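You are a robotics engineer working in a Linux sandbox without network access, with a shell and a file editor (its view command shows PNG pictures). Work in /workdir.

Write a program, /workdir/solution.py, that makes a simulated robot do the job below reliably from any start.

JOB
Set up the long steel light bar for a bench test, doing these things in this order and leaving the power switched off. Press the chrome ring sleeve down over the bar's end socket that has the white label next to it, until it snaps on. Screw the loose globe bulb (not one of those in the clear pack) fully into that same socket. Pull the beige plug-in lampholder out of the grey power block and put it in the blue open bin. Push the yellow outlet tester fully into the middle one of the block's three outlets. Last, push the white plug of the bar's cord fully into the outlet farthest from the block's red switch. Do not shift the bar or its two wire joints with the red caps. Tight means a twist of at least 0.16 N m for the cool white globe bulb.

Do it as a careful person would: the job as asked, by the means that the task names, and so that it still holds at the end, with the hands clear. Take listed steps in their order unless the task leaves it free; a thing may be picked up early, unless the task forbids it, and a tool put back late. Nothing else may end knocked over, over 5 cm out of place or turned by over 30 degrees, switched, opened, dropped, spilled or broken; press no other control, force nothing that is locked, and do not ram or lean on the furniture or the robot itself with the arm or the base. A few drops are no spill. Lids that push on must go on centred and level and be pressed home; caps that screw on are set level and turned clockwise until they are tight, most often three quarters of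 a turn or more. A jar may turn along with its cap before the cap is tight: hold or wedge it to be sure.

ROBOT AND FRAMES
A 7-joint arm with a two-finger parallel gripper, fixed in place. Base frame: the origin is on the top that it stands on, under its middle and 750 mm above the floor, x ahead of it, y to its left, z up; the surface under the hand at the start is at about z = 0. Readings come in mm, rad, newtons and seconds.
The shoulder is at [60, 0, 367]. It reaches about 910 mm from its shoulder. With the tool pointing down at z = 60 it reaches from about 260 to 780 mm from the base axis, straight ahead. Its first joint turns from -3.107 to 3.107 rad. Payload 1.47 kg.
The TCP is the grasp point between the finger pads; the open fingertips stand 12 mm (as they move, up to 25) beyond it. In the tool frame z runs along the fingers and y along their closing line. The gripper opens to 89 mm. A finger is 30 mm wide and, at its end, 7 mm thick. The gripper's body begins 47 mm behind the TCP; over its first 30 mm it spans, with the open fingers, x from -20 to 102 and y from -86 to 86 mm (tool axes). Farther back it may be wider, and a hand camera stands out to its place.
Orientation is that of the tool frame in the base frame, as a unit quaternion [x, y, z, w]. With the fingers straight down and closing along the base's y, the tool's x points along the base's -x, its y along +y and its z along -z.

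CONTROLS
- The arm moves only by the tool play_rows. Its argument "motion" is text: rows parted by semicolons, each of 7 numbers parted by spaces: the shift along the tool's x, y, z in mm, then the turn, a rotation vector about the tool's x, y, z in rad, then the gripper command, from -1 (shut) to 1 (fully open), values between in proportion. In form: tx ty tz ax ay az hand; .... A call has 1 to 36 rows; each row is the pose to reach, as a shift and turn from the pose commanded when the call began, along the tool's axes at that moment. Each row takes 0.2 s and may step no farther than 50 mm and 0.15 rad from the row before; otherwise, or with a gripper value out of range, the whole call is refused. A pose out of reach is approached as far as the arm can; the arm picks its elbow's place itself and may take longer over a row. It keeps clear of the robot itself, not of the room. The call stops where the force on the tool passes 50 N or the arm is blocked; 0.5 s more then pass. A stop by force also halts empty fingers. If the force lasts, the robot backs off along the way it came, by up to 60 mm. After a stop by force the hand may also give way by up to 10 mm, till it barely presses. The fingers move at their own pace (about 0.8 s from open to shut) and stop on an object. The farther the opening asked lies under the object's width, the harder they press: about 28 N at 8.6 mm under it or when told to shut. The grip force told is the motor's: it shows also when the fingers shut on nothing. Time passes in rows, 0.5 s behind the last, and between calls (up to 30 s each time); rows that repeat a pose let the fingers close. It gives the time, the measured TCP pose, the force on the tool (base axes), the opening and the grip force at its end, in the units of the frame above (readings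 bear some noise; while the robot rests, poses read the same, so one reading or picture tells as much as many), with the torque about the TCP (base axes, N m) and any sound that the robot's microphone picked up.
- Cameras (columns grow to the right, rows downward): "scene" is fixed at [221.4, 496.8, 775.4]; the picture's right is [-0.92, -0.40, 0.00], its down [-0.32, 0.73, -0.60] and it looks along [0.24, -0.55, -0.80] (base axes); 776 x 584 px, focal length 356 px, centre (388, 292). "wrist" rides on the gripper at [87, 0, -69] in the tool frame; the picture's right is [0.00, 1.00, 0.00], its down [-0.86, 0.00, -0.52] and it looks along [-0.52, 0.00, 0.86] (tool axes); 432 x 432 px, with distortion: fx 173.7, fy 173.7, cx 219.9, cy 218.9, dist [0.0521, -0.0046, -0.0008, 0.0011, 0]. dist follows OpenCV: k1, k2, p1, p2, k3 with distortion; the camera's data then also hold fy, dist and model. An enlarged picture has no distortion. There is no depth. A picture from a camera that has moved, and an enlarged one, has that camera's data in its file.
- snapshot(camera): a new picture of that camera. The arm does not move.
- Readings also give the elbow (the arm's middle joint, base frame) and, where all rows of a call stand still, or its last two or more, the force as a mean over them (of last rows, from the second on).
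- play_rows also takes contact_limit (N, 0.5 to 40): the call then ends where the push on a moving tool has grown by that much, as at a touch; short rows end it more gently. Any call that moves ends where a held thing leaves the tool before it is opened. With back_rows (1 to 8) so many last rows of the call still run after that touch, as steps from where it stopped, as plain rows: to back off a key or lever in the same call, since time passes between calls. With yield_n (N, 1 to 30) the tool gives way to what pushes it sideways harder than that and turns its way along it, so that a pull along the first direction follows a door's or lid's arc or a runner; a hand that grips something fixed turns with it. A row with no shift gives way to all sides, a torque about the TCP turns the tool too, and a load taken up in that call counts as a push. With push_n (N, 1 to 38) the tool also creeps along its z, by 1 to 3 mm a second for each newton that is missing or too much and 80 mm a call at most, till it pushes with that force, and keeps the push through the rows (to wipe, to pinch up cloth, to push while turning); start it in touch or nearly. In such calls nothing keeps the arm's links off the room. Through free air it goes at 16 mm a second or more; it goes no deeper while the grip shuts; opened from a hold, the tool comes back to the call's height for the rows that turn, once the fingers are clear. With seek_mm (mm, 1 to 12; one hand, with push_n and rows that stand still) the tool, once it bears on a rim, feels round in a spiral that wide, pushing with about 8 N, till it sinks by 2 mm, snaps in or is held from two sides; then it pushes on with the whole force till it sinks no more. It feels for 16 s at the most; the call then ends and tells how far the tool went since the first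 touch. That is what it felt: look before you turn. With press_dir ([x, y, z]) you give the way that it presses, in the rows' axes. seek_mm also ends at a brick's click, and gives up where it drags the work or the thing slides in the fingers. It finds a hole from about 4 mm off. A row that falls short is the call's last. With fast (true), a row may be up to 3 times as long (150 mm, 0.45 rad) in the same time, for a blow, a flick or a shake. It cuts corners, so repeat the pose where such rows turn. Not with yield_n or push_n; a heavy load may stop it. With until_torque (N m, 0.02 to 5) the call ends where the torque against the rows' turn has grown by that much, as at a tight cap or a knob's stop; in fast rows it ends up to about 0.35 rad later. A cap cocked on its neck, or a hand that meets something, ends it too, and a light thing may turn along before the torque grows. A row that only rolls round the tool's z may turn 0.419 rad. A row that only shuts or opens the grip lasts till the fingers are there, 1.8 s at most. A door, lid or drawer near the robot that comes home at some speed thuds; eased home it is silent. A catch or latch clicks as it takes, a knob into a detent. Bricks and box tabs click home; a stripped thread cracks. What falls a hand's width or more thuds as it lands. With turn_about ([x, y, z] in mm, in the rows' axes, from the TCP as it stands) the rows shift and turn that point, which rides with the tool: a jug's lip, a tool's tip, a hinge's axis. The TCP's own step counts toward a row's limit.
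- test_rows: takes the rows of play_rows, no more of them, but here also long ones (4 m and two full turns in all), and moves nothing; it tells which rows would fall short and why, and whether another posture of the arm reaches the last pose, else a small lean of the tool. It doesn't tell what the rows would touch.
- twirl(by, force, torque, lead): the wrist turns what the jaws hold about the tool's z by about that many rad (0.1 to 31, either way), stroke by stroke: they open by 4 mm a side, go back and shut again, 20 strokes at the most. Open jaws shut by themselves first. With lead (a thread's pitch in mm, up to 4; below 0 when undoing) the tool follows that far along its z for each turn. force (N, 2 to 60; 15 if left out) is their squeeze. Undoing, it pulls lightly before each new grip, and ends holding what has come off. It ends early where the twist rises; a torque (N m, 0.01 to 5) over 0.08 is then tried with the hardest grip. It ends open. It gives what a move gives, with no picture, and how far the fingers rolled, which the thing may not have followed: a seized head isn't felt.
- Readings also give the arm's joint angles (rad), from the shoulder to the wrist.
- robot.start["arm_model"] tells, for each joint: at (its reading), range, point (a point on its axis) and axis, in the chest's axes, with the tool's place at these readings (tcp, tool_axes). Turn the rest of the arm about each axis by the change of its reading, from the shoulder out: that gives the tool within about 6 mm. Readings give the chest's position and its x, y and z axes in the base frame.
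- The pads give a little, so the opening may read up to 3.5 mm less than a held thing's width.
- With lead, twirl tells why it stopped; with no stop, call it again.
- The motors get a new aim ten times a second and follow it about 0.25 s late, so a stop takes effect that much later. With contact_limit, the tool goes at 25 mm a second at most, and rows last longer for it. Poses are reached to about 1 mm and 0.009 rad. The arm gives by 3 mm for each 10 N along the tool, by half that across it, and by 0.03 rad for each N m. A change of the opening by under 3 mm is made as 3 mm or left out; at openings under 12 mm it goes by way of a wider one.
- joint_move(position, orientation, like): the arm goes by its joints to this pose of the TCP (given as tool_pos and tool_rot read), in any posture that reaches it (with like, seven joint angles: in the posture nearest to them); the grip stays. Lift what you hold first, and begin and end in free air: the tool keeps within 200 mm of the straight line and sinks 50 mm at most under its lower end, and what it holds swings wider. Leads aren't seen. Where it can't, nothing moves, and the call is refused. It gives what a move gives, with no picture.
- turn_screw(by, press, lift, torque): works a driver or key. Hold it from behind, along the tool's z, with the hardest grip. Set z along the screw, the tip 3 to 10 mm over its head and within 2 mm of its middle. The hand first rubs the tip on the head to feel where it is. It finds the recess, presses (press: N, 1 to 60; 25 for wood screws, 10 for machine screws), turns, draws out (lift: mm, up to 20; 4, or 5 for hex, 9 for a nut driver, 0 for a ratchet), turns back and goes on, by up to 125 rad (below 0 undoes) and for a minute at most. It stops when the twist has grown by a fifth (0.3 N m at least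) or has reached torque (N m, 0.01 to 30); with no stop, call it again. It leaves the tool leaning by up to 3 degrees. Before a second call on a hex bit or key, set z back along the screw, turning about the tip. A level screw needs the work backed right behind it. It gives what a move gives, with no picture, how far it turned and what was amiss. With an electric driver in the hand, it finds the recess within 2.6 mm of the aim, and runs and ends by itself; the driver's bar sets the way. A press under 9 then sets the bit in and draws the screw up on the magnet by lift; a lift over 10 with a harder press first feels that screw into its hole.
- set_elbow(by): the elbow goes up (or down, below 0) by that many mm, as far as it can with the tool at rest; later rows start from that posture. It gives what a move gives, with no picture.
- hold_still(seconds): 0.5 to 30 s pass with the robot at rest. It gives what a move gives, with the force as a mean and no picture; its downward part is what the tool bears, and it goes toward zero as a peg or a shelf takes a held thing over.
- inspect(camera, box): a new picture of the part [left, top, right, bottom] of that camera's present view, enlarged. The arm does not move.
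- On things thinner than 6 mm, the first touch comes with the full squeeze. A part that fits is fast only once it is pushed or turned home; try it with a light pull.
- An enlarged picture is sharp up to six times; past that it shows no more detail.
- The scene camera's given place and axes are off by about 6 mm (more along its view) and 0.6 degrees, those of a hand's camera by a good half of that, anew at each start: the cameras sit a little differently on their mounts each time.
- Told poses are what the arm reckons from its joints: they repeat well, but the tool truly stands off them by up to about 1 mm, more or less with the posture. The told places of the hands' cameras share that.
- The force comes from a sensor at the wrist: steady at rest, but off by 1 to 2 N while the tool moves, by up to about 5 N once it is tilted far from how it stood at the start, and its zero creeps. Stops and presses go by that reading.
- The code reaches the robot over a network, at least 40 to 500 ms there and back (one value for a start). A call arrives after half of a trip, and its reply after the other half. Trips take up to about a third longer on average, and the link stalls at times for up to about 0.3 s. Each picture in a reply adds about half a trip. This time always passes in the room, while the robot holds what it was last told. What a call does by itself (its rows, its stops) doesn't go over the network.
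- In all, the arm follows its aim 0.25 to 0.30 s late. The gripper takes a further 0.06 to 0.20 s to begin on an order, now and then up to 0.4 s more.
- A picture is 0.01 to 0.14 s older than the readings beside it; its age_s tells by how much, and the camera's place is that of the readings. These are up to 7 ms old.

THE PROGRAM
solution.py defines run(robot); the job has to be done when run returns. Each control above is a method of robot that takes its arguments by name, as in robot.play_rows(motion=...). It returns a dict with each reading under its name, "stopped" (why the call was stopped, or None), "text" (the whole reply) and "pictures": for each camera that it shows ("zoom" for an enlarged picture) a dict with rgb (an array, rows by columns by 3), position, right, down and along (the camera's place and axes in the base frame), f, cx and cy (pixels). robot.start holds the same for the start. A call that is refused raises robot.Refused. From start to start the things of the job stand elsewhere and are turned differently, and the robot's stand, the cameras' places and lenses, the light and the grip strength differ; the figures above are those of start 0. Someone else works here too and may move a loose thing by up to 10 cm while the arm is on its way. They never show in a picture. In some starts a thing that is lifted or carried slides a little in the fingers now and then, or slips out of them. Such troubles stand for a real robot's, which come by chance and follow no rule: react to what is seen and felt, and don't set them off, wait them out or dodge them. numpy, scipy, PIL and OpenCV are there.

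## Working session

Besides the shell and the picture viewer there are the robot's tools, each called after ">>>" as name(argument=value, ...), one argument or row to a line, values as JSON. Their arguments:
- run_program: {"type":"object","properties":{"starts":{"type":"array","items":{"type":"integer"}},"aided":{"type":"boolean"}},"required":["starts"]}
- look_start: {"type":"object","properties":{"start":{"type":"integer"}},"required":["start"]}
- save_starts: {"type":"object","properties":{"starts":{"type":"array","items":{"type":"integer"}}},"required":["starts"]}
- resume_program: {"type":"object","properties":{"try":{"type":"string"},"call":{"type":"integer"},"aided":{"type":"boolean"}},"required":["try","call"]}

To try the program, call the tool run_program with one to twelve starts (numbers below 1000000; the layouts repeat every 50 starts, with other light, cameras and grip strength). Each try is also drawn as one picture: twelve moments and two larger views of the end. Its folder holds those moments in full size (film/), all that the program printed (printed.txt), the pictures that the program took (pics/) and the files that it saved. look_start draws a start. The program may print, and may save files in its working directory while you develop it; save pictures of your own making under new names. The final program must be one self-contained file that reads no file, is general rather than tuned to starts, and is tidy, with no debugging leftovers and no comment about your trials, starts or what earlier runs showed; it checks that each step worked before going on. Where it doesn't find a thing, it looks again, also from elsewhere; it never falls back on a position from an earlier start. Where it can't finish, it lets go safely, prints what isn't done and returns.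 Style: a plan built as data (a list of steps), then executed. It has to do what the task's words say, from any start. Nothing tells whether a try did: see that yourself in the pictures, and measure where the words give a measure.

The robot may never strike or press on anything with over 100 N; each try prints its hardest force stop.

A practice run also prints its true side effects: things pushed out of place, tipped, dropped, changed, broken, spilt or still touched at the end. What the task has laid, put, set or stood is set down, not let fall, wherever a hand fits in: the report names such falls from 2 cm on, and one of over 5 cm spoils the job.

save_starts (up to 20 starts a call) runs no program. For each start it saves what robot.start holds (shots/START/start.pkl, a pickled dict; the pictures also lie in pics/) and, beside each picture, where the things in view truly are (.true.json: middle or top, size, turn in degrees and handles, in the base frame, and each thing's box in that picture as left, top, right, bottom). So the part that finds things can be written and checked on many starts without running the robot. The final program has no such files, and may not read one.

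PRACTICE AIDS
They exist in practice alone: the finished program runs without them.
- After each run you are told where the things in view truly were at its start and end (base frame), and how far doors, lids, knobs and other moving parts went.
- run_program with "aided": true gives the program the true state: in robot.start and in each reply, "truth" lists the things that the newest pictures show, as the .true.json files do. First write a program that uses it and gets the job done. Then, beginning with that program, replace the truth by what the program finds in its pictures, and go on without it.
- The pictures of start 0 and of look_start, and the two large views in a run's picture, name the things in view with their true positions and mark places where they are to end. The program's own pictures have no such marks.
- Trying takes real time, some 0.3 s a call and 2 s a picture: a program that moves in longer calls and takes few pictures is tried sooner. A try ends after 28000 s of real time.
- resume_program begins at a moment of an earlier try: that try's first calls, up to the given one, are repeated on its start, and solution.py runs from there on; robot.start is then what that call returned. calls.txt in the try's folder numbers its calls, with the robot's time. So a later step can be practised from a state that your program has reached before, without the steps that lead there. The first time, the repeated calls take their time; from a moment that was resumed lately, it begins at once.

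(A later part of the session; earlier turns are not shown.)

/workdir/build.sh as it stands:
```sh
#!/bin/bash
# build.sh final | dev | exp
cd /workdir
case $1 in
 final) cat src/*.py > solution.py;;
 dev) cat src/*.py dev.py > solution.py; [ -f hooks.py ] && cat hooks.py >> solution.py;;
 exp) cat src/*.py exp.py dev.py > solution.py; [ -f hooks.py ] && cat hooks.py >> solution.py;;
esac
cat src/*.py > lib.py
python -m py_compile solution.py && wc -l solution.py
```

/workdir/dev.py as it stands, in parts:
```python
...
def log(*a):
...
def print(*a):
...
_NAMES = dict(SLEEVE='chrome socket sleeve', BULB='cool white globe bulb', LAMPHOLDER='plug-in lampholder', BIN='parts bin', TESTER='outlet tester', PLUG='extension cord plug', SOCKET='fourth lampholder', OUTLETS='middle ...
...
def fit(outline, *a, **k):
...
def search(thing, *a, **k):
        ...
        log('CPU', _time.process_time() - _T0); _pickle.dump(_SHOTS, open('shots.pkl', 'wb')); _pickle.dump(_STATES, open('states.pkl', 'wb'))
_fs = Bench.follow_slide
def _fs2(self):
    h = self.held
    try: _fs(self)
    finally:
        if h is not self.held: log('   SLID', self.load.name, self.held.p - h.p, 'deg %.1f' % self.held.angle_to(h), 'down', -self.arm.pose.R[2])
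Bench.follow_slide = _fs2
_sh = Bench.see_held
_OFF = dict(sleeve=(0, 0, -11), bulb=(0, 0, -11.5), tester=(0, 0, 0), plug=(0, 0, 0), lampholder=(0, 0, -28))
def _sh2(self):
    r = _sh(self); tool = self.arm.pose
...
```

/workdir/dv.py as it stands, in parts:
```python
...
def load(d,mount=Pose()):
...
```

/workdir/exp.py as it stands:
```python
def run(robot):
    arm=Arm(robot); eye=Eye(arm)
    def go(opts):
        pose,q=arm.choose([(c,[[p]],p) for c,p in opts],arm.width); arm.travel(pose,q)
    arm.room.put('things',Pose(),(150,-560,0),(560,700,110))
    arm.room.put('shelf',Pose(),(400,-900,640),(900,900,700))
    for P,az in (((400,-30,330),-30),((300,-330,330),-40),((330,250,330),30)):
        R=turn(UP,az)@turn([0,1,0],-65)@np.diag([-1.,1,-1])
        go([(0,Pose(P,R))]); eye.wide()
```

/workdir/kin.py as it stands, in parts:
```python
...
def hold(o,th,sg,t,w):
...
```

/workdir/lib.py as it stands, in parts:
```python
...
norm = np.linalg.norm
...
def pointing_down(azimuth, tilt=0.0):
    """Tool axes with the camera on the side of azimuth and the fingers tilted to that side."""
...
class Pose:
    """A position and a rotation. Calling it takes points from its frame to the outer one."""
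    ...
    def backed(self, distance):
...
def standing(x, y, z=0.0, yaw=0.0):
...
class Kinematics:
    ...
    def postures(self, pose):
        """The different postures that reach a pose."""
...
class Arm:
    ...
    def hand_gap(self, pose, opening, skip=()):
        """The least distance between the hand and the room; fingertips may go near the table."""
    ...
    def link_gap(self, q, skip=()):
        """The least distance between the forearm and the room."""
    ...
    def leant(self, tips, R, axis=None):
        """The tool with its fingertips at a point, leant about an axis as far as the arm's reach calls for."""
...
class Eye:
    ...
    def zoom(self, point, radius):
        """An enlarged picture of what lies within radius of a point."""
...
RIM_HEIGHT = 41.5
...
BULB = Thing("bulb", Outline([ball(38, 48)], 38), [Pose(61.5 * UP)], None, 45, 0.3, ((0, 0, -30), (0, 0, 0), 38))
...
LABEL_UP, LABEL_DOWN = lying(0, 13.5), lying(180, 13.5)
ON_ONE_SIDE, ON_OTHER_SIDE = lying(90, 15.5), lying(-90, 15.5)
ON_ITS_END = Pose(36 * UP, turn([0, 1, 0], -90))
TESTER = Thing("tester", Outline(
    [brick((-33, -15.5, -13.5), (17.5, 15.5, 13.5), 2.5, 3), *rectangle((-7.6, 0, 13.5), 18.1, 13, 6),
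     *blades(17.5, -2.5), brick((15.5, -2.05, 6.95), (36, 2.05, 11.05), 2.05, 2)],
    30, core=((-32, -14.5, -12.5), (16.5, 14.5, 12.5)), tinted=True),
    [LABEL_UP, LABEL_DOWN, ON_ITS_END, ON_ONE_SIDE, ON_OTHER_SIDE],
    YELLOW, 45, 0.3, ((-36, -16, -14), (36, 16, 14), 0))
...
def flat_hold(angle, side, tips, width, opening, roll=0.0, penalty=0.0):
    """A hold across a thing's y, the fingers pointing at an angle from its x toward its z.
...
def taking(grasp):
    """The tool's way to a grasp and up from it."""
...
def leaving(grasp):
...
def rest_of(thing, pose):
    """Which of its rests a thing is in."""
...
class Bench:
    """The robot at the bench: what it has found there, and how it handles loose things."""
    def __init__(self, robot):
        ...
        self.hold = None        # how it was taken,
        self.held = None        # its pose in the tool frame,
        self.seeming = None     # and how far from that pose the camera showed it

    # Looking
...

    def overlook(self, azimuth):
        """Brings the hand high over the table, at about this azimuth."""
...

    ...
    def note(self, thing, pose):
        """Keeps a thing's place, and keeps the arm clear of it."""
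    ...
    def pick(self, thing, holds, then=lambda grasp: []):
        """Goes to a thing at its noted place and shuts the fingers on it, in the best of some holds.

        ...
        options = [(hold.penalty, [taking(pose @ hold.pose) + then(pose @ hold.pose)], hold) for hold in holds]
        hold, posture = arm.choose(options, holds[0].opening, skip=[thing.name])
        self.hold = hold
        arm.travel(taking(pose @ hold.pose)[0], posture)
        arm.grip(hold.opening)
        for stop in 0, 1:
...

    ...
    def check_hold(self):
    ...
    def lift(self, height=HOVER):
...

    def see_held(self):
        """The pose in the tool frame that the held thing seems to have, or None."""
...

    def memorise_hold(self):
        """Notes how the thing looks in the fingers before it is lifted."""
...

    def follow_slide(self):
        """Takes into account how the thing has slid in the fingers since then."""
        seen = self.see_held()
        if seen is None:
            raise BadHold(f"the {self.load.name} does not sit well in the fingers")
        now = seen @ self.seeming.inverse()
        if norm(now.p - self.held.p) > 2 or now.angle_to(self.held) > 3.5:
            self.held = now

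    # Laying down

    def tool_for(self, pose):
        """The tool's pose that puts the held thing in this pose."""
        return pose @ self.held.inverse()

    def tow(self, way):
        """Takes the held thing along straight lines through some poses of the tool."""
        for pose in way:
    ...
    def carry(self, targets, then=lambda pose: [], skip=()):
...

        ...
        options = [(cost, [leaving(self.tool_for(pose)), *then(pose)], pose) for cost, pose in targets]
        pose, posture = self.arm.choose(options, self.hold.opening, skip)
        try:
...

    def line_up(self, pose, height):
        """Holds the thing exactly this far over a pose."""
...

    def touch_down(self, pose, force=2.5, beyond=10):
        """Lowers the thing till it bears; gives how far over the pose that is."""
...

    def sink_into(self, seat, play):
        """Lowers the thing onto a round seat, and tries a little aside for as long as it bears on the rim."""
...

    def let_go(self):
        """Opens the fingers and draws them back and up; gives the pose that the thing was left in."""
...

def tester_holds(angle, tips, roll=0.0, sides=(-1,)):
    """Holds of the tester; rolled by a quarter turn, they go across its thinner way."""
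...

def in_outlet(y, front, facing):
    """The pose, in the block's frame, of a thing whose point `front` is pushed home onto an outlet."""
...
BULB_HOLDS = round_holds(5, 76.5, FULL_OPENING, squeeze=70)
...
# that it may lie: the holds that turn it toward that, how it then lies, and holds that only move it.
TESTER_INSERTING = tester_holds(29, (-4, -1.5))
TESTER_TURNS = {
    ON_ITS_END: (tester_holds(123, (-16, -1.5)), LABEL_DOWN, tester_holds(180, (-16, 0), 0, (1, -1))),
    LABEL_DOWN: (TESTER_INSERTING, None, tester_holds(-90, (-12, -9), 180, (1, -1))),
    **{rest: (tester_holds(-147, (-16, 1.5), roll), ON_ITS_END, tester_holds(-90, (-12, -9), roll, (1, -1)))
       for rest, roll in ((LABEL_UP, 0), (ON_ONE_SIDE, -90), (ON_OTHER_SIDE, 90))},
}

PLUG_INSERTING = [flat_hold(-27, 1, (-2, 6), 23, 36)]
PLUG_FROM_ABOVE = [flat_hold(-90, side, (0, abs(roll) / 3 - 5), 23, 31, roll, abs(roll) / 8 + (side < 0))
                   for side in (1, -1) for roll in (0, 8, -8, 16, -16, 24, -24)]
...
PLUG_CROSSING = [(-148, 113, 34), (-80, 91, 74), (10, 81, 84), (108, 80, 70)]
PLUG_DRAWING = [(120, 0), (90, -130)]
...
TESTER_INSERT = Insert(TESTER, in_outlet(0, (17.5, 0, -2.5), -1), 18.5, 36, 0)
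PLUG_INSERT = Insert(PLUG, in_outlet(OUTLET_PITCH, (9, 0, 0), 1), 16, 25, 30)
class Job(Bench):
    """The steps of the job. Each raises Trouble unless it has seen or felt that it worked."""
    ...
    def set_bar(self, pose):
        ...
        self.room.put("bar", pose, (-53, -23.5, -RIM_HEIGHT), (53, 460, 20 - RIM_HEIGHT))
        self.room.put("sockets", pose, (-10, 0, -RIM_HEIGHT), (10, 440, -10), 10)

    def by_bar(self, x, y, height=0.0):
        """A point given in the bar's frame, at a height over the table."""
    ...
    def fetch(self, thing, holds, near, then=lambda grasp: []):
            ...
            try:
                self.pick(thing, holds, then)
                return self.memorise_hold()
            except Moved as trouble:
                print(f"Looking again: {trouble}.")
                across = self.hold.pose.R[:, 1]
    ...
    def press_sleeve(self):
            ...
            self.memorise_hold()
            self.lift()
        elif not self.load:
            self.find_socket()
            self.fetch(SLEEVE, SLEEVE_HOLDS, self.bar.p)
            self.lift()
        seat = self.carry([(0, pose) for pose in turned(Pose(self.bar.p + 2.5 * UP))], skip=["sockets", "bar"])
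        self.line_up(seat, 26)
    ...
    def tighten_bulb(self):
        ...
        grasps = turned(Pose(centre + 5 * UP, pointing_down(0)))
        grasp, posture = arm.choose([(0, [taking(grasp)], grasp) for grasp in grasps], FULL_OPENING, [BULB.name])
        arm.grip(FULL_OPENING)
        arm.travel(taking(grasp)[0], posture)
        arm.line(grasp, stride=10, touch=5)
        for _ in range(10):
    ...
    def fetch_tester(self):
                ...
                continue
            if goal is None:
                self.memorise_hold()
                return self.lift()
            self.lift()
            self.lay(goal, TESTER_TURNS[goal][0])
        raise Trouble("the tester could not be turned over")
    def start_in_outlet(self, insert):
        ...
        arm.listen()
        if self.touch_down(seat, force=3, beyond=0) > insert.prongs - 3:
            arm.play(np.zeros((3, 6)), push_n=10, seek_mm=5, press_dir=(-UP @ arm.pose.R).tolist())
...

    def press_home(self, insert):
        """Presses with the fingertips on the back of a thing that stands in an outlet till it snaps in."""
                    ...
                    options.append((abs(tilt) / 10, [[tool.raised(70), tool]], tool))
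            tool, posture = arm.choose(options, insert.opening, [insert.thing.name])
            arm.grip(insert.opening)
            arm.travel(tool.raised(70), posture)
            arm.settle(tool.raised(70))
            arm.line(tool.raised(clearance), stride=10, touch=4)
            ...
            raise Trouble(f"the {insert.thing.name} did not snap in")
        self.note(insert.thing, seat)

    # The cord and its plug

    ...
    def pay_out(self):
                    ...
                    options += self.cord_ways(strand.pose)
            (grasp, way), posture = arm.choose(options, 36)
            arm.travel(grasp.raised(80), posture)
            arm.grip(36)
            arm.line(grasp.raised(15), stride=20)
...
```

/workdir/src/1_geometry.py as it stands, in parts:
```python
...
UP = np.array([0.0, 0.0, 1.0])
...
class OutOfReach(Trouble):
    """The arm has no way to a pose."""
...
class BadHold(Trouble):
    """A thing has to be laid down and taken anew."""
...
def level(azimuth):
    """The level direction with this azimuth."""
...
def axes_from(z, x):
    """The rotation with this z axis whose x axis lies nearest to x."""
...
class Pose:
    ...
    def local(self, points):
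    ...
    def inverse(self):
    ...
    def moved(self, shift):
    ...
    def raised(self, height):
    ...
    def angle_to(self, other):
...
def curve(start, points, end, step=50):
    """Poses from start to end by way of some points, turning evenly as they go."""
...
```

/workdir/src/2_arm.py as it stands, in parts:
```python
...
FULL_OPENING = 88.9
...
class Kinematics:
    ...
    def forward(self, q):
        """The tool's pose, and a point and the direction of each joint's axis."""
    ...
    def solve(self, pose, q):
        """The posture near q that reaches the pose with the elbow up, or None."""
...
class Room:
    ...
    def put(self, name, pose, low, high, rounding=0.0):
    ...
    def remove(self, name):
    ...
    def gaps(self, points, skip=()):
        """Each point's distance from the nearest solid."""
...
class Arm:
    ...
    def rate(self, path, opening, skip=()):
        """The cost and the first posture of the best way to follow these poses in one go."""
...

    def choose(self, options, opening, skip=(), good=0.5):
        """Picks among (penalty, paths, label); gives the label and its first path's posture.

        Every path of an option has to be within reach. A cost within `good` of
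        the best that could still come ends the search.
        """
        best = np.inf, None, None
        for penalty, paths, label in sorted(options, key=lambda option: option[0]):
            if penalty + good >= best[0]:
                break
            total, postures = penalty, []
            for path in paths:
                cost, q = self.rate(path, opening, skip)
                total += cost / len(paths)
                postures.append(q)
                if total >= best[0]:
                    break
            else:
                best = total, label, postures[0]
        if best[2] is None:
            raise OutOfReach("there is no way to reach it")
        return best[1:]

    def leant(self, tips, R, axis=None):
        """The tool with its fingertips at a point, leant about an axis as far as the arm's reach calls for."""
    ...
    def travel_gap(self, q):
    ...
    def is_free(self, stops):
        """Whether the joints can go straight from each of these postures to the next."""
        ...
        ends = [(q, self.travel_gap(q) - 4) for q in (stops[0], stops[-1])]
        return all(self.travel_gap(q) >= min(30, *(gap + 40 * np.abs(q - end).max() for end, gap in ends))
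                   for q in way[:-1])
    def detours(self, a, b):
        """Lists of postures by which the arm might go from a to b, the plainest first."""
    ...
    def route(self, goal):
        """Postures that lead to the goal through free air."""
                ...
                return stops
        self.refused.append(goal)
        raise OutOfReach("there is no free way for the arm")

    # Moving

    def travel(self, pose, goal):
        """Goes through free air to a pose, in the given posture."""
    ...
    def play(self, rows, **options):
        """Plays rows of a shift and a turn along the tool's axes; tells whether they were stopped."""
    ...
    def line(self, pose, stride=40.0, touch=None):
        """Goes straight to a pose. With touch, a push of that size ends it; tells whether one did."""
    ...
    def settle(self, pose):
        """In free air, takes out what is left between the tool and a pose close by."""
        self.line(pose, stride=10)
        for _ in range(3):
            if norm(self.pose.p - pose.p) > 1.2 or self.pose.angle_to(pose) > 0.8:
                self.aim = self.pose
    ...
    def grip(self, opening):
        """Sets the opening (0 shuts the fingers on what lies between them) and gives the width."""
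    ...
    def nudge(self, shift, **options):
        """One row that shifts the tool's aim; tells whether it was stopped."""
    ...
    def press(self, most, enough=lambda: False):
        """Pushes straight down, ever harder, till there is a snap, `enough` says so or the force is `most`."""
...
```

```bash
cd /workdir && cat > off.py <<'E'
# offline Job rebuilt from a saved step state
import pickle,glob,time,numpy as np
from lib import *
np.set_printoptions(precision=2,suppress=True,linewidth=200)
def _dec(v):
    if isinstance(v, tuple) and len(v) == 3 and isinstance(v[0], str) and v[0] == 'Pose': return Pose(v[1], v[2])
    if isinstance(v, dict): return {k: _dec(x) for k, x in v.items()}
    if type(v) in (tuple, list): return type(v)(_dec(x) for x in v)
    return v
class R: Refused=RuntimeError
def job(run,step):
    S=pickle.load(open(glob.glob('runs/'+run+'*')[0]+'/states.pkl','rb'))[step]
    for p in S['start']['pictures'].values(): p['rgb']=np.zeros((432,432,3),np.uint8)
    r=R(); r.start=S['start']; j=Job(r); vars(j).update(_dec(S['job'])); j.room.solids.clear(); j.room.solids.update(_dec(S['solids'])); j.eye.mount=_dec(S['mount']); return j
def why(j,path,opening,skip=()):
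    a=j.arm
    for p in path:
        gs={n:a.hand_gap(p,opening,[m for m in j.room.solids if m not in (n,'table')]) for n in j.room.solids if n not in skip}
        n=min(gs,key=gs.get); qs=a.kin.postures(p)
        print(p.p,'wrist %.0f'%norm(p.backed(247).p-a.kin.shoulder),n,'%.0f'%gs[n],[(q.round(1).tolist(),round(a.link_gap(q,skip))) for q in qs[:2]])
E
python - <<'E'
from off import *
for run,o in (('053_start0',(0,0,0)),('053_start2',(0,400,0))):
    j=job(run,8); pl=standing(71+o[0],320+o[1],8,-1); j.places['plug']=pl
    h=PLUG_FROM_ABOVE[0]; g=pl@h.pose
    why(j,taking(g)+[j.arm.leant(j.by_bar(x,y,33),pointing_down(j.bar.yaw+hd)) for x,y,hd in PLUG_CROSSING],31,['plug'])
E
grep -E "SEE PLUG" runs/053*/log.txt | cut -c1-150 | head -5
```

```text
runs/053_start0/log.txt:   SEE PLUG 0.37 [ 71.2 320.3   8. ] yaw -2 up [0.0, 0.0, 1.0] TRUE [([71.0, 320.0, 8.0], -91.0, 92)]
runs/053_start0/log.txt:   SEE PLUG 0.42 [ 70.7 320.9   8. ] yaw -1 up [0.0, 0.0, 1.0] TRUE [([71.0, 320.0, 8.0], -91.0, 92)]
runs/053_start0/log.txt:   SEE PLUG 0.40 [ 71.1 320.7   8. ] yaw -1 up [0.0, 0.0, 1.0] TRUE [([71.0, 320.0, 8.0], -91.0, 92)]
runs/053_start0/log.txt:   SEE PLUG 0.43 [ 71.1 320.7   8. ] yaw -1 up [0.0, 0.0, 1.0] TRUE [([71.0, 320.0, 8.0], -91.0, 92)]
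runs/053_start0/log.txt:   SEE PLUG 0.44 [ 71.2 320.5   8. ] yaw -1 up [0.0, 0.0, 1.0] TRUE [([71.0, 320.0, 8.0], -91.0, 92)]Traceback (most recent call last):
  File "<stdin>", line 5, in <module>
  File "/workdir/off.py", line 18, in why
    gs={n:a.hand_gap(p,opening,[m for m in j.room.solids if m not in (n,'table')]) for n in j.room.solids if n not in skip}
          ~~~~~~~~~~^^^^^^^^^^^^^^^^^^^^^^^^^^^^^^^^^^^^^^^^^^^^^^^^^^^^^^^^^^^^^^
  File "/workdir/lib.py", line 263, in hand_gap
    gaps = self.room.gaps(pose(np.vstack([HAND_POINTS, fingers])), (*skip, "table"))
  File "/workdir/lib.py", line 229, in gaps
    return np.min([self.gap_to(name, points) for name in self.solids if name not in skip], axis=0)
           ~~~~~~^^^^^^^^^^^^^^^^^^^^^^^^^^^^^^^^^^^^^^^^^^^^^^^^^^^^^^^^^^^^^^^^^^^^^^^^^^^^^^^^^
    return _wrapreduction(a, np.minimum, 'min', axis, None, out,
                          keepdims=keepdims, initial=initial, where=where)
    return ufunc.reduce(obj, axis, dtype, out, **passkwargs)
           ~~~~~~~~~~~~^^^^^^^^^^^^^^^^^^^^^^^^^^^^^^^^^^^^^
ValueError: zero-size array to reduction operation minimum which has no identity
```

```bash
cd /workdir && sed -i "s/for n in j.room.solids if n not in skip}/for n in j.room.solids if n not in (*skip,'table')}/" off.py && python - <<'E'
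from off import *
for run,o in (('053_start0',(0,0,0)),('053_start2',(0,400,0))):
    j=job(run,8); pl=standing(71+o[0],320+o[1],8,-1); j.places['plug']=pl
    h=PLUG_FROM_ABOVE[0]; g=pl@h.pose
    why(j,taking(g)+[j.arm.leant(j.by_bar(x,y,33),pointing_down(j.bar.yaw+hd)) for x,y,hd in PLUG_CROSSING],31,['plug'])
E
```

```text
[ 71.   320.   137.94] wrist 321 stand 80 [([1.5, -0.1, -0.0, 2.8, 0.0, 0.4, 1.6], 66)]
[ 71.   320.    77.94] wrist 323 stand 55 [([1.5, 0.2, -0.0, 2.8, -0.0, 0.2, 1.6], 75)]
[ 71.   320.    27.94] wrist 333 stand 44 [([1.5, 0.4, -0.0, 2.7, -0.0, 0.0, 1.6], 86), ([1.7, 0.4, -0.0, 2.7, 0.5, 0.0, 1.1], 61)]
[ 71.   320.    97.94] wrist 321 stand 65 [([1.5, 0.1, -0.0, 2.8, -0.0, 0.3, 1.6], 71)]
[119.68 297.63  58.  ] wrist 310 stand 32 [([1.4, 0.2, -0.0, 2.8, -0.0, 0.1, 0.7], 68), ([1.8, 0.5, -0.5, 2.4, -2.4, -0.4, 3.0], 74)]
[189.93 284.48  58.  ] wrist 319 bar 13 [([1.1, 0.3, -0.0, 2.8, 0.0, 0.1, -0.3], 75), ([0.9, 0.5, 0.4, 2.3, 2.7, -0.4, -2.9], 140)]
[280.47 286.03  58.  ] wrist 366 sockets -8 [([0.9, 0.3, -0.0, 2.6, 0.0, 0.2, -0.7], 114), ([0.4, 0.7, 0.7, 2.1, 2.3, -0.6, -3.0], 89)]
[377.8  297.52  58.  ] wrist 440 bar 32 [([0.8, 0.5, -0.0, 2.4, 0.0, 0.3, -0.6], 139), ([0.3, 0.9, 0.7, 1.8, 2.3, -0.8, -3.0], 52)]
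[ 71.   720.   137.94] wrist 720 bulb 151 []
[ 71.   720.    77.94] wrist 721 bulb 119 []
[ 71.   720.    27.94] wrist 726 column 75 []
[ 71.   720.    97.94] wrist 720 bulb 128 []
[122.52 699.11  58.75] wrist 692 bar 71 [([1.5, 1.2, 0.0, 1.0, -0.0, 0.9, 0.8], 122)]
[192.33 684.42  58.75] wrist 687 bar 15 [([1.4, 1.1, -0.0, 1.1, 0.0, 0.9, -0.0], 128)]
[282.32 682.76  59.43] wrist 695 sockets -6 [([1.3, 1.2, -0.0, 1.0, 0.0, 0.9, -0.3], 128)]
[377.45 687.56  61.41] wrist 685 bulb 29 [([1.1, 1.2, -0.0, 1.0, 0.0, 0.6, -0.2], 110)]
```

```bash
cd /workdir && python - <<'E'
from off import *
j=job('053_start9',7); p=j.places['tester']; print(p.p,p.yaw,p.R[2])
h,g,m=TESTER_TURNS[rest_of(TESTER,p)]
why(j,taking(p@h[0].pose),53,['tester'])
why(j,taking(p@m[0].pose),53,['tester'])
E
grep -B6 "no free way" runs/053*/log.txt | grep -E "#|PRINT" | sed -E "s/runs.053_start//; s/.log.txt//; s/ F \[.* w / /" | cut -c1-170
```

```text
[277.47 -39.94  13.5 ] 163.3824962677738 [0. 0. 1.]
[232.84 -26.62 115.64] wrist 124 column -92 [([3.0, 1.0, -0.6, 3.0, -2.5, -0.2, -1.2], -18), ([2.8, 1.0, 0.1, 3.0, 2.8, -0.2, 0.4], -53)]
[232.84 -26.62  55.64] wrist 182 column -92 [([2.8, 1.3, 0.1, 2.8, 2.6, -0.1, 0.6], -54)]
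[273.02 -38.61  28.41] wrist 206 column -91 [([1.6, 1.7, 0.0, 2.9, 1.0, -1.3, 1.7], -121)]
[273.02 -38.61  98.41] wrist 136 column -91 []
[288.97 -43.37 139.11] wrist 234 column 46 []
[288.97 -43.37  79.11] wrist 237 column 46 [([-0.0, 0.3, -0.2, 2.6, -2.9, -0.3, -0.2], 108)]
[288.97 -43.37  29.11] wrist 250 pen 34 [([-0.3, 0.4, 0.3, 3.0, 0.5, -0.2, 2.8], 34), ([-0.1, 0.3, -0.2, 3.0, -0.3, -0.2, -2.8], 30)]
[288.97 -43.37  99.11] wrist 234 column 46 [([0.0, 0.2, -0.2, 2.6, -3.0, -0.4, -0.1], 103)]
0-#201 pic 35 plug_tester>fetch_tester>pick>track>zoom
0-#202 play_ plug_tester>fetch_tester>pick>settle>line t318 [396.1  15.6  55.6] 52.6 q [-0.72, 1.0, -0.04, 2.38, -1.63, -1.0, -0.29] 
0-#203 play_ plug_tester>fetch_tester>pick>line t321 [416.8  52.6  27.9] 52.6 q [-0.67, 1.1, 0.05, 2.35, -1.48, -0.95, -0.37] 
0-#204 play_ plug_tester>fetch_tester>pick>grip t322 [417.   52.4  28.3] 32.0 q [-0.67, 1.1, 0.05, 2.35, -1.48, -0.95, -0.37] 
0-#205 play_ plug_tester>fetch_tester>lift>line t324 [416.5  52.3  98.2] 32.0 q [-0.67, 0.85, 0.05, 2.48, -1.56, -0.95, -0.22] 
0:PRINT While trying to push the tester into the middle outlet: there is no free way for the arm.
9-#79 pic 21 set_bulb>find_socket>zoom
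9-#80 joint set_bulb>fetch>find>examine>look_at>go>travel t112 [307.9 194.2 147.4] 66.4 q [0.56, -0.19, 0.06, 2.94, -0.72, 0.2, 1.2] 
9-#81 joint set_bulb>fetch>find>examine>look_at>go>travel t113 [370.  106.  159.8] 66.4 q [0.24, -0.21, 0.03, 2.92, -0.98, 0.2, 1.44] 
9-#82 pic 22 set_bulb>fetch>find>examine>zoom
9:PRINT While trying to set the bulb in that socket: there is no free way for the arm.
```

```bash
cd /workdir && python - <<'E'
from off import *
j=job('053_start9',4); a=j.arm
a.q=np.array([0.24, -0.21, 0.03, 2.92, -0.98, 0.2, 1.44]); a.pose=a.kin.forward(a.q)[0]; a.width=66.4
p=j.places['bulb']; print(p.p)
h,q=a.choose([(h.penalty,[taking(p@h.pose)],h) for h in BULB_HOLDS],88.9,['bulb']); print(q)
for x in np.linspace(a.q,q,8):
    t=a.kin.forward(x)[0]; print(t.p,'%.0f %.0f %.0f'%(a.hand_gap(t,66),a.link_gap(x),j.room.gaps(t([(0,0,30)]))[0]-35))
print(a.is_free([a.q,q]))
E
```

```text
[390.32 101.47  61.5 ]
[ 0.3  -0.13  0.    2.68 -0.    0.59 -0.4 ]
[367.35 105.56 158.23] 50 31 -3
[379.22  97.13 162.28] 45 39 -0
[387.43  90.3  165.51] 34 47 4
[392.37  85.8  168.03] 22 56 8
[394.52  84.25 170.03] 14 64 9
[394.47  86.15 171.83] 11 72 10
[392.85  91.83 173.83] 12 80 10
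[390.31 101.47 176.49] 16 88 12
False
```

```bash
cd /workdir && python - <<'E'
from off import *
j=job('053_start9',4); a=j.arm
a.q=np.array([0.24, -0.21, 0.03, 2.92, -0.98, 0.2, 1.44]); a.pose=a.kin.forward(a.q)[0]; a.width=66.4
q=np.array([ 0.3,-0.13,0.,2.68,-0.,0.59,-0.4 ])
for i,b in zip(range(10),a.detours(a.q,q)):
    stops=[a.q,*b,q]
    way = np.vstack([np.linspace(x, y, int(np.abs(y - x).max() / 0.1) + 3)[1:] for x, y in zip(stops, stops[1:])])
    print(i,a.is_free(stops),[round(a.travel_gap(x)) for x in way])
print({k:(v[0].p,v[1],v[2]) for k,v in j.room.solids.items() if k in('boom','post','shelf','bulb')})
E
sed -n '/^#82 /,/^#88 /p' runs/053_start9/log.txt | sed -E "s/ F \[.* w / /" | cut -c1-170
```

```text
0 False [-2, -1, 0, 2, 3, 4, 6, 7, 8, 9, 9, 10, 10, 10, 10, 10, 10, 11, 11, 12]
1 False [2, 7, 13, 19, 25, 30, 28, 25, 22, 20, 18, 18, 16, 14, 13, 13, 13, 13, 14, 15, 12]
2 False [6, 15, 23, 23, 21, 19, 24, 29, 34, 39, 38, 33, 28, 24, 21, 19, 17, 16, 15, 15, 15, 17, 16, 16, 12]
3 False [6, 16, 28, 31, 26, 22, 19, 17, 16, 15, 15, 16, 18, 14, 12, 11, 11, 11, 12, 14, 12]
4 False [14, 31, 31, 31, 32, 32, 33, 38, 44, 47, 44, 39, 34, 29, 26, 23, 20, 18, 17, 16, 16, 17, 13, 12, 12, 13, 12]
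5 False [10, 26, 28, 20, 14, 9, 5, 3, 3, 4, 6, 8, 12, 13, 11, 7, 5, 4, 5, 7, 11, 12]
6 False [18, 38, 38, 36, 36, 39, 44, 40, 42, 38, 34, 31, 27, 23, 20, 19, 13, 7, 1, -3, -6, -8, -10, 11, 6, 4, 3, 4, 7, 11, 12]
7 False [9, 24, 26, 19, 14, 10, 9, 10, 12, 15, 20, 16, 14, 12, 8, 6, 5, 5, 6, 8, 12, 12]
8 False [14, 31, 31, 31, 32, 32, 33, 44, 43, 36, 30, 25, 20, 18, 17, 16, 13, 11, 10, 10, 10, 11, 14, 17, 13, 12, 12, 13, 12]
9 False [14, 31, 31, 31, 32, 32, 33, 44, 51, 52, 57, 64, 60, 62, 56, 49, 42, 36, 31, 26, 23, 21, 20, 20, 21, 22, 21, 21, 22, 25, 28, 32, 38, 27, 17, 13, 12, 12, 13, 12]
{'post': (array([-105. ,  170. ,  654.9]), array([    0.,     0., -1000.]), array([0., 0., 0.])), 'boom': (array([-105. ,  170. ,  654.9]), array([0., 0., 0.]), array([  0.  ,   0.  , 464.88])), 'shelf': (array([ 190.19, -194.41,    0.  ]), array([  190., -2000.,   640.]), array([ 900., 2000.,  900.])), 'bulb': (array([390.32, 101.47,  61.5 ]), array([  0.,   0., -30.]), array([0., 0., 0.]))}
#82 pic 22 set_bulb>fetch>find>examine>zoom
   SEE BULB 0.55 [390.1 101.7  61.5] yaw 0 up [0.0, 0.0, 1.0] TRUE [([390.0, 100.0, 50.0], -90.0, 0)]
PRINT While trying to set the bulb in that socket: there is no free way for the arm.
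#83 play_ recover>line t116 [369.6 106.2 169.8] 66.4 q [0.29, -0.26, -0.0, 2.93, -0.88, 0.24, 1.35] 
#84 joint set_bulb>find_socket>look_at>go>travel t117 [360.9 144.8 220.2] 66.4 q [0.5, -0.45, 0.01, 2.9, -0.52, 0.46, 0.9] 
#85 joint set_bulb>find_socket>look_at>go>travel t119 [305.4 198.2 262.2] 66.4 q [0.73, -0.64, -0.0, 2.87, -0.15, 0.69, 0.45] 
#86 joint set_bulb>find_socket>look_at>go>travel t120 [228.  253.2 134.3] 66.4 q [0.98, -0.16, 0.0, 3.0, 0.01, 0.12, -0.0] 
#87 pic 23 set_bulb>find_socket>zoom
   SEE SOCKET 0.63 [230.  254.6  41.5] yaw 6 up [0.0, 0.0, 1.0] TRUE [([230.0, 253.0, 17.0], None, None)]
#88 joint set_bulb>fetch>find>examine>look_at>go>travel t122 [307.5 199.4 257.3] 66.4 q [0.73, -0.61, -0.0, 2.86, -0.16, 0.67, 0.46] 
```

```bash
cd /workdir && cat > ed.py <<'E'
def sub(path, old, new, count=1):
    path='/workdir/'+path if '.' in path else __import__('glob').glob('/workdir/src/%s*'%path)[0]
    s=open(path).read()
    assert old in s, (path, old[:70])
    open(path,'w').write(s.replace(old,new,count))
def between(path, a, b, new):
    path='/workdir/'+path if '.' in path else __import__('glob').glob('/workdir/src/%s*'%path)[0]
    s=open(path).read(); i=s.index(a); j=s.index(b,i) if b else len(s)
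    open(path,'w').write(s[:i]+new+s[j:])
E
python - <<'E'
from ed import *
sub('2','min(30, *(gap + 40 * np.abs','min(25, *(gap + 15 * np.abs')
between('2','    def choose(','    def leant(','''    def choose(self, options, opening, skip=(), good=0.5):
        """Picks among (penalty, paths, label); gives the label, its very first pose and the posture there.

        Every path of an option has to be within reach. A cost within `good` of
        the best that could still come ends the search.
        """
        best = np.inf, None
        for penalty, paths, label in sorted(options, key=lambda option: option[0]):
            if penalty + good >= best[0]:
                break
            total, postures = penalty, []
            for path in paths:
                cost, q = self.rate(path, opening, skip)
                total += cost / len(paths)
                postures.append(q)
                if total >= best[0]:
                    break
            else:
                best = total, label, paths[0][0], postures[0]
        if best[1] is None:
            raise OutOfReach("there is no way to reach it")
        return best[1:]

''')
sub('2','''    def travel(self, pose, goal):''','''    def approach(self, options, opening, skip=()):
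        """Travels to the beginning of the best option that there is a way to, and gives its label."""
        for _ in range(5):
            label, pose, posture = self.choose(options, opening, skip)
            try:
                self.travel(pose, posture)
                return label
            except OutOfReach:
                self.refused.append(posture)
        raise OutOfReach("there is no free way for the arm")

    def travel(self, pose, goal):''')
sub('2','''        self.refused.append(goal)
        raise OutOfReach("there is no free way for the arm")

    # Moving''','''        raise OutOfReach("there is no free way for the arm")

    # Moving''')
sub('2','''                    self.refused.append(goal)
''','')
between('5','        for _ in range(3):\n            pose, posture','    def overlook','''        self.arm.approach([(cost, [[pose]], pose) for cost, pose in poses], self.arm.width)

''')
sub('5','''        hold, posture = arm.choose(options, holds[0].opening, skip=[thing.name])
        self.hold = hold
        arm.travel(taking(pose @ hold.pose)[0], posture)
''','''        self.hold = hold = arm.approach(options, holds[0].opening, skip=[thing.name])
''')
sub('5','''        self.held = None        # its pose in the tool frame,
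        self.seeming = None     # and how far from that pose the camera showed it
''','''        self.held = None        # and its pose in the tool frame
''')
between('5','    def see_held','    # Laying down','''    def follow_slide(self):
        """Looks at the held thing, and takes into account how it has slid in the fingers."""
        thing, tool = self.load, self.arm.pose
        view = self.eye.zoom(tool(self.held.p), thing.radius + 5)
        view.clear[:] = 1       # what lies between the fingers is never hidden by them
        upright, across = axes_from(-UP, np.cross(UP, tool.R[:, 1])), 0 if thing.colour is None else 8
        straight, tipped = (fit(thing.outline, [view], tool @ self.held, (across, 1, 10, 0, tip, 0), 1.5, axes=upright)[0]
                            for tip in (0, 15))
        best = tipped if tipped.score > 1.2 * straight.score else straight
        if best.score < 0.8 * thing.least:
            raise BadHold(f"the {thing.name} does not sit well in the fingers")
        now = tool.inverse() @ best.pose
        now.p[1] = self.held.p[1]
        if best is tipped or norm(now.p - self.held.p) > 2:
            self.held = now

''')
between('5','        pose, posture = self.arm.choose(options, self.hold.opening, skip)','    def line_up','''        try:
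            return self.arm.approach(options, self.hold.opening, skip)
        finally:
            self.check_hold()

''')
between('5','    def sink_into','    def let_go','''    def slide_over(self, pose):
        """Brings the thing over a pose at its present height."""
        tool = self.tool_for(pose)
        self.arm.settle(Pose(np.r_[tool.p[:2], self.arm.pose.p[2]], tool.R))

    def sink_into(self, seat, play):
        """Lowers the thing onto a round seat, and tries a little aside for as long as it bears on the rim."""
        lowest = np.inf
        for shift in [0, *(size * level(azimuth) for size in (play, 2 * play) for azimuth in range(0, 720, 144))]:
            self.slide_over(seat.moved(shift))
            height = self.touch_down(seat.moved(shift), force=3)
            if height < 5:
                return
            if height < lowest - 3:
                seat, lowest = seat.moved(shift), height
            self.arm.nudge(5 * UP)
        raise BadHold(f"the {self.load.name} keeps catching on the socket's rim")

''')
sub('6','''        self.room.put("sockets", pose, (-10, 0, -RIM_HEIGHT), (10, 440, -10), 10)
''','''        self.room.put("socket", pose, (-8, -8, -RIM_HEIGHT), (8, 8, -10), 10)
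        self.room.put("other sockets", pose, (-10, 137, -RIM_HEIGHT), (10, 440, -10), 10)
''')
sub('6','skip=["sockets", "bar"]','skip=["socket", "bar"]')
sub('6','''                self.pick(thing, holds, then)
                return self.memorise_hold()
''','''                return self.pick(thing, holds, then)
''')
sub('6','''            self.memorise_hold()
            self.lift()
        elif''','''            self.lift()
        elif''')
sub('6','''            if goal is None:
                self.memorise_hold()
                return self.lift()
            self.lift()
''','''            self.lift()
            if goal is None:
                return
''')
sub('6','''        grasp, posture = arm.choose([(0, [taking(grasp)], grasp) for grasp in grasps], FULL_OPENING, [BULB.name])
        arm.grip(FULL_OPENING)
        arm.travel(taking(grasp)[0], posture)
''','''        arm.grip(FULL_OPENING)
        grasp = arm.approach([(0, [taking(grasp)], grasp) for grasp in grasps], FULL_OPENING, [BULB.name])
''')
sub('6','''            tool, posture = arm.choose(options, insert.opening, [insert.thing.name])
            arm.grip(insert.opening)
            arm.travel(tool.raised(70), posture)
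''','''            arm.grip(insert.opening)
            tool = arm.approach(options, insert.opening, [insert.thing.name])
''')
sub('6','''            (grasp, way), posture = arm.choose(options, 36)
            arm.travel(grasp.raised(80), posture)
''','''            grasp, way = arm.approach(options, 36)
''')
sub('6','''        self.note(insert.thing, seat)
''','''        self.note(insert.thing, seat)
        arm.listen()
''')
between('6','        if self.touch_down(seat, force=3, beyond=0) > insert.prongs - 3:','    def press_home','''        for shift in 0, 4, -4:
            aim = seat.moved(shift * self.block.R[:, 0])
            self.slide_over(aim)
            height = self.touch_down(aim, force=3, beyond=0)
            if height > insert.prongs - 4:
                touched = arm.pose.p[2]
                arm.play(np.zeros((3, 6)), push_n=10, seek_mm=4, press_dir=(-UP @ arm.pose.R).tolist())
                height += arm.pose.p[2] - touched
            if height <= insert.prongs - 4:
                arm.press(13)
                arm.nudge(3 * UP)
                return self.let_go()
            arm.line(arm.pose.raised(6), stride=6)
        raise BadHold(f"the {self.load.name} did not find the slots")

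''')
between('6','def tester_holds','def in_outlet','''def tester_hold(angle, tips, roll=0.0, side=-1, penalty=0.0):
    """A hold of the tester; rolled by a quarter turn, it goes across its thinner way."""
    width = 27 if roll % 180 else 31
    return flat_hold(angle, side, tips, width, width + 22, roll, penalty)


def moving_holds(angle, tips, roll=0.0):
    """Holds of the tester from above, tilted by more or less."""
    return [tester_hold(angle + tilt, tips, roll, side, abs(tilt) / 15)
            for tilt in (0, 15, -15, 30, -30) for side in (1, -1)]


''')
between('6','TESTER_INSERTING =','PLUG_INSERTING','''TESTER_TURNS = {
    LABEL_DOWN: ([tester_hold(29, (-4, -1.5))], None, moving_holds(-90, (-12, -3), 180)),
    ON_ITS_END: ([tester_hold(123, (-16, -1.5))], LABEL_DOWN, moving_holds(180, (-16, 0))),
    **{rest: ([tester_hold(-147, (-16, 1.5), roll)], ON_ITS_END, moving_holds(-90, (-12, -3), roll))
       for rest, roll in ((LABEL_UP, 0), (ON_ONE_SIDE, -90), (ON_OTHER_SIDE, 90))},
}

''')
between('dev.py','_sh = Bench.see_held',None,'')
between('dev.py','_fs = Bench.follow_slide',None,'''_fs = Bench.follow_slide
_OFF = dict(sleeve=(0, 0, -11), bulb=(0, 0, -11.5), tester=(1.5, 0, 0), plug=(0, 0, 0), lampholder=(0, 0, -28))
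def _fs2(self):
    h = self.held; name = self.load.name
    try: _fs(self)
    finally:
        tool = self.arm.pose; t = [x for x in self.arm.robot.truth or [] if x['name'] == _NAMES[name.upper()] and 'centre' in x]
        log('   HELD', name, 'world error of new held', t and np.array(t[0]['centre']) - tool(self.held(_OFF[name])), 'tilt', t and t[0].get('tilt'), 'SLID %s deg %.1f' % (tool.R @ (self.held.p - h.p), self.held.angle_to(h)) if h is not self.held else '')
Bench.follow_slide = _fs2
''')
sub('off.py','','')
E
./build.sh dev; python - <<'E'
from off import *
for run,o in (('053_start0',(0,0,0)),('053_start2',(0,400,0)),('053_start9',(-50,50,0))):
    j=job(run,7); j.room.remove('sockets'); j.set_bar(j.bar); a=j.arm
    pl=standing(71+o[0],320+o[1],8,-1); j.places['plug']=pl
    def crossing(grasp):
        flip = 180 * (grasp.R[:, 0] @ pl.R[:, 0] < 0)
        return [a.leant(j.by_bar(x, y, 33), pointing_down(j.bar.yaw + heading + flip)) for x, y, heading in PLUG_CROSSING]
    print(run,[round(a.rate(taking(pl@h.pose)+crossing(pl@h.pose),31,['plug'])[0],1) for h in PLUG_FROM_ABOVE])
    p=j.places['tester']; print([round(a.rate(taking(p@h.pose),53,['tester'])[0],1) for h in TESTER_TURNS[LABEL_UP][2]])
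    j.room.remove('tester'); seat=j.block@PLUG_INSERT.seat; j.note(TESTER,j.block@TESTER_INSERT.seat)
    def drawing(tool, held=PLUG_INSERTING[0].pose.inverse()):
        ahead = [j.by_bar(x, y, 60) for x, y in PLUG_DRAWING if y < j.bar.local(tool.p)[1] - 20]
        return curve(tool, ahead, (seat @ held.inverse()).raised(45))
    for hd in (40,60,80,100,120):
        g=standing(*j.by_bar(100,80)[:2],8,hd)@PLUG_INSERTING[0].pose
        print(hd,round(a.rate(taking(g),36,['plug'])[0],1),round(a.rate(taking(g)+drawing(g.raised(35)),36,['plug'])[0],1),end=' | ')
    print()
E
```

```text
1742 solution.py
053_start0 [np.float64(1.1), np.float64(1.2), np.float64(1.1), inf, np.float64(1.1), inf, np.float64(1.1), inf, inf, inf, inf, inf, inf, inf]
[np.float64(5.3), np.float64(0.2), np.float64(5.0), np.float64(0.1), inf, inf, np.float64(5.3), np.float64(0.9), inf, inf]
40 inf inf | 60 inf inf | 80 inf inf | 100 2.6 7.5 | 120 inf inf | 
053_start2 [inf, np.float64(1.4), inf, np.float64(1.3), inf, np.float64(1.3), inf, inf, inf, inf, inf, inf, inf, inf]
[np.float64(0.4), np.float64(0.4), np.float64(0.9), np.float64(1.4), np.float64(0.4), np.float64(1.1), inf, inf, np.float64(0.6), np.float64(1.6)]
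40 inf inf | 60 inf inf | 80 inf inf | 100 3.0 3.0 | 120 inf inf | 
053_start9 [np.float64(1.7), np.float64(2.2), np.float64(1.8), inf, np.float64(2.1), inf, np.float64(2.2), inf, inf, inf, inf, inf, np.float64(5.1), inf]
[inf, inf, np.float64(5.3), np.float64(0.2), inf, inf, np.float64(4.9), np.float64(0.9), inf, inf]
40 inf inf | 60 inf inf | 80 inf inf | 100 2.3 7.4 | 120 inf inf | 
```

```bash
cd /workdir && python - <<'E'
from off import *
j=job('053_start0',7); j.room.remove('sockets'); j.set_bar(j.bar); a=j.arm
j.room.remove('tester'); seat=j.block@PLUG_INSERT.seat; j.note(TESTER,j.block@TESTER_INSERT.seat)
def drawing(tool, held=PLUG_INSERTING[0].pose.inverse()):
    ahead = [j.by_bar(x, y, 60) for x, y in PLUG_DRAWING if y < j.bar.local(tool.p)[1] - 20]
    return curve(tool, ahead, (seat @ held.inverse()).raised(45))
g=standing(*j.by_bar(100,80)[:2],8,100)@PLUG_INSERTING[0].pose
why(j,taking(g)+drawing(g.raised(35))[::2],36,['plug'])
g=standing(*j.by_bar(100,80)[:2],8,120)@PLUG_INSERTING[0].pose
why(j,taking(g)[1:3],36,['plug'])
print('map of cost for tilted pick + draw')
for run in '053_start0','053_start2','053_start9':
    j=job(run,7); j.room.remove('sockets'); j.set_bar(j.bar); a=j.arm; j.room.remove('tester'); seat=j.block@PLUG_INSERT.seat; j.note(TESTER,j.block@TESTER_INSERT.seat)
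    for x,y in (135,80),(150,-20),(140,-90),(120,-160):
        print(run[4:],x,y,[ '%d:%.1f'%(hd,a.rate(taking(g:=standing(*j.by_bar(x,y)[:2],8,hd)@PLUG_INSERTING[0].pose)+drawing(g.raised(35)),36,['plug'])[0]) for hd in range(0,130,20)])
E
```

```text
[381.81 228.77 108.02] wrist 389 bulb 32 [([0.1, 0.5, 0.1, 2.4, 1.4, 1.1, -2.9], 110), ([2.3, -1.3, -2.2, 2.0, -3.0, -0.6, 1.1], 16)]
[381.81 228.77  48.02] wrist 415 bulb 19 [([0.0, 0.7, 0.1, 2.3, 1.4, 1.0, -3.0], 101), ([2.4, -1.5, -2.3, 1.8, -3.0, -0.6, 0.9], 20)]
[374.07 272.65  25.32] wrist 424 bulb 6 [([0.1, 1.2, -0.1, 2.0, -1.6, -1.2, -0.1], 15)]
[374.07 272.65  95.32] wrist 391 bulb 14 [([0.2, 0.5, 0.1, 2.4, 1.5, 1.1, -2.9], 115), ([2.4, -1.4, -2.2, 1.9, -3.0, -0.5, 1.1], 24)]
[394.31 231.16  60.07] wrist 399 bulb 28 [([0.1, 0.6, 0.1, 2.4, 1.5, 1.0, -2.8], 106), ([2.4, -1.4, -2.3, 1.9, -3.0, -0.5, 1.2], 17)]
[392.03 140.53  60.  ] wrist 368 bar 48 [([0.0, 0.4, 0.1, 2.5, 1.4, 0.8, -2.4], 127), ([1.9, -1.0, -2.2, 2.6, -0.5, 0.3, -1.1], 120)]
[370.88  52.61  67.09] wrist 345 column 89 [([-0.1, 0.3, 0.0, 2.6, 1.1, 0.6, -1.9], 115), ([1.8, -0.8, -2.1, 2.7, -0.5, 0.4, -0.9], 104)]
[332.9  -29.8   84.09] wrist 330 bin 94 [([-0.3, 0.1, 0.0, 2.7, 0.5, 0.6, -1.3], 85)]
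[ 294.93 -112.2   101.1 ] wrist 339 block 47 [([-0.4, 0.1, 0.0, 2.7, 0.0, 0.7, -0.7], 86), ([-1.3, 0.9, 1.1, 2.3, 2.3, -1.0, -3.0], 79)]
[ 256.95 -194.61  118.1 ] wrist 366 tester 10 [([-0.6, 0.1, -0.0, 2.6, -0.4, 0.8, -0.3], 113), ([-0.5, 0.6, 0.0, 2.1, 2.8, -0.9, 2.9], 127)]
[404.25 236.94  48.02] wrist 501 mirror -1 [([0.1, 0.8, 0.1, 2.0, 1.0, 1.2, -2.8], 28), ([0.1, 1.3, -0.1, 1.5, -2.1, -1.3, 0.3], -46)]
[381.98 275.52  25.32] wrist 497 column 17 [([0.1, 0.9, 0.1, 2.0, 1.1, 1.1, -2.9], 47), ([0.2, 1.4, -0.1, 1.5, -2.0, -1.3, 0.3], -21)]
map of cost for tilted pick + draw
start0 135 80 ['0:inf', '20:inf', '40:inf', '60:inf', '80:7.3', '100:5.1', '120:inf']
start0 150 -20 ['0:inf', '20:inf', '40:inf', '60:7.1', '80:7.1', '100:4.4', '120:inf']
start0 140 -90 ['0:inf', '20:inf', '40:inf', '60:7.1', '80:inf', '100:4.2', '120:inf']
start0 120 -160 ['0:inf', '20:inf', '40:inf', '60:inf', '80:5.6', '100:4.0', '120:3.7']
start2 135 80 ['0:inf', '20:inf', '40:inf', '60:inf', '80:1.6', '100:2.6', '120:inf']
start2 150 -20 ['0:inf', '20:inf', '40:inf', '60:1.4', '80:4.4', '100:2.7', '120:inf']
start2 140 -90 ['0:inf', '20:4.3', '40:1.4', '60:2.0', '80:4.7', '100:2.9', '120:inf']
start2 120 -160 ['0:3.7', '20:1.6', '40:inf', '60:8.0', '80:inf', '100:inf', '120:2.3']
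start9 135 80 ['0:inf', '20:inf', '40:inf', '60:inf', '80:7.2', '100:7.2', '120:inf']
start9 150 -20 ['0:inf', '20:inf', '40:inf', '60:inf', '80:7.1', '100:inf', '120:inf']
start9 140 -90 ['0:inf', '20:inf', '40:inf', '60:inf', '80:7.2', '100:5.0', '120:inf']
start9 120 -160 ['0:inf', '20:inf', '40:inf', '60:inf', '80:inf', '100:4.7', '120:3.6']
```

```bash
cd /workdir && python - <<'E'
from off import *
for run in '053_start0','053_start2','053_start9':
    j=job(run,7); j.room.remove('sockets'); j.set_bar(j.bar); a=j.arm; j.room.remove('tester'); seat=j.block@PLUG_INSERT.seat; j.note(TESTER,j.block@TESTER_INSERT.seat)
    tool=seat@PLUG_INSERTING[0].pose; a.width=23
    for x,y in (170,330),(170,260),(220,260),(170,190),(220,190):
        out=[]
        for hd in range(-60,130,20):
            g=standing(*j.floor([x,y,0])[:2],8,hd)@PLUG_INSERTING[0].pose; a.q=np.array([0,0.3,0,2.5,0,.5,0])
            c,q=a.rate(taking(g),36,['plug'])
            if q is None: out.append('%d:-'%hd); continue
            a.q=a.kin.solve(g.raised(70),q); 
            try:
                _,_,goal=a.choose([(0,[leaving(tool)],0)],36,['block']); st=a.route(goal)
                P=np.array([a.kin.forward(x)[0].p for u,v in zip(st,st[1:]) for x in np.linspace(u,v,10)])
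                out.append('%d:%.1f/%d/%d'%(hd,c,P[:,2].max(),norm(P-j.by_bar(-35,180),axis=1).max()))
            except OutOfReach: out.append('%d:%.1f/x'%(hd,c))
        print(run[4:],x,y,' '.join(out))
E
```

```text
start0 170 330 -60:- -40:- -20:- 0:- 20:- 40:- 60:- 80:- 100:3.1/143/591 120:3.8/143/591
start0 170 260 -60:- -40:- -20:- 0:- 20:- 40:- 60:- 80:- 100:- 120:-
start0 220 260 -60:- -40:- -20:- 0:- 20:- 40:- 60:- 80:- 100:- 120:-
start0 170 190 -60:- -40:- -20:- 0:- 20:- 40:- 60:- 80:- 100:- 120:-
start0 220 190 -60:- -40:- -20:- 0:- 20:- 40:- 60:- 80:- 100:- 120:-
start2 170 330 -60:- -40:- -20:- 0:1.2/143/592 20:0.7/143/592 40:1.3/143/592 60:8.0/143/592 80:5.6/143/592 100:3.7/143/592 120:2.9/143/592
start2 170 260 -60:- -40:- -20:1.9/216/592 0:1.1/143/592 20:0.7/143/592 40:7.1/193/689 60:7.8/143/592 80:- 100:- 120:-
start2 220 260 -60:- -40:- -20:1.8/215/595 0:1.0/143/592 20:0.6/143/592 40:8.1/246/661 60:- 80:- 100:- 120:-
start2 170 190 -60:- -40:1.8/217/597 -20:1.5/143/592 0:0.9/143/592 20:- 40:- 60:- 80:- 100:- 120:-
start2 220 190 -60:2.6/193/606 -40:1.6/217/601 -20:1.4/324/663 0:0.9/143/592 20:- 40:- 60:- 80:- 100:- 120:-
start9 170 330 -60:- -40:- -20:- 0:- 20:- 40:- 60:- 80:8.7/x 100:4.3/142/592 120:4.3/142/592
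start9 170 260 -60:- -40:- -20:- 0:- 20:- 40:- 60:- 80:- 100:3.7/142/592 120:-
start9 220 260 -60:- -40:- -20:- 0:- 20:- 40:- 60:9.2/x 80:- 100:- 120:-
start9 170 190 -60:- -40:- -20:- 0:- 20:- 40:- 60:- 80:4.8/142/592 100:3.4/142/592 120:-
start9 220 190 -60:- -40:- -20:- 0:- 20:- 40:- 60:- 80:- 100:- 120:-
```

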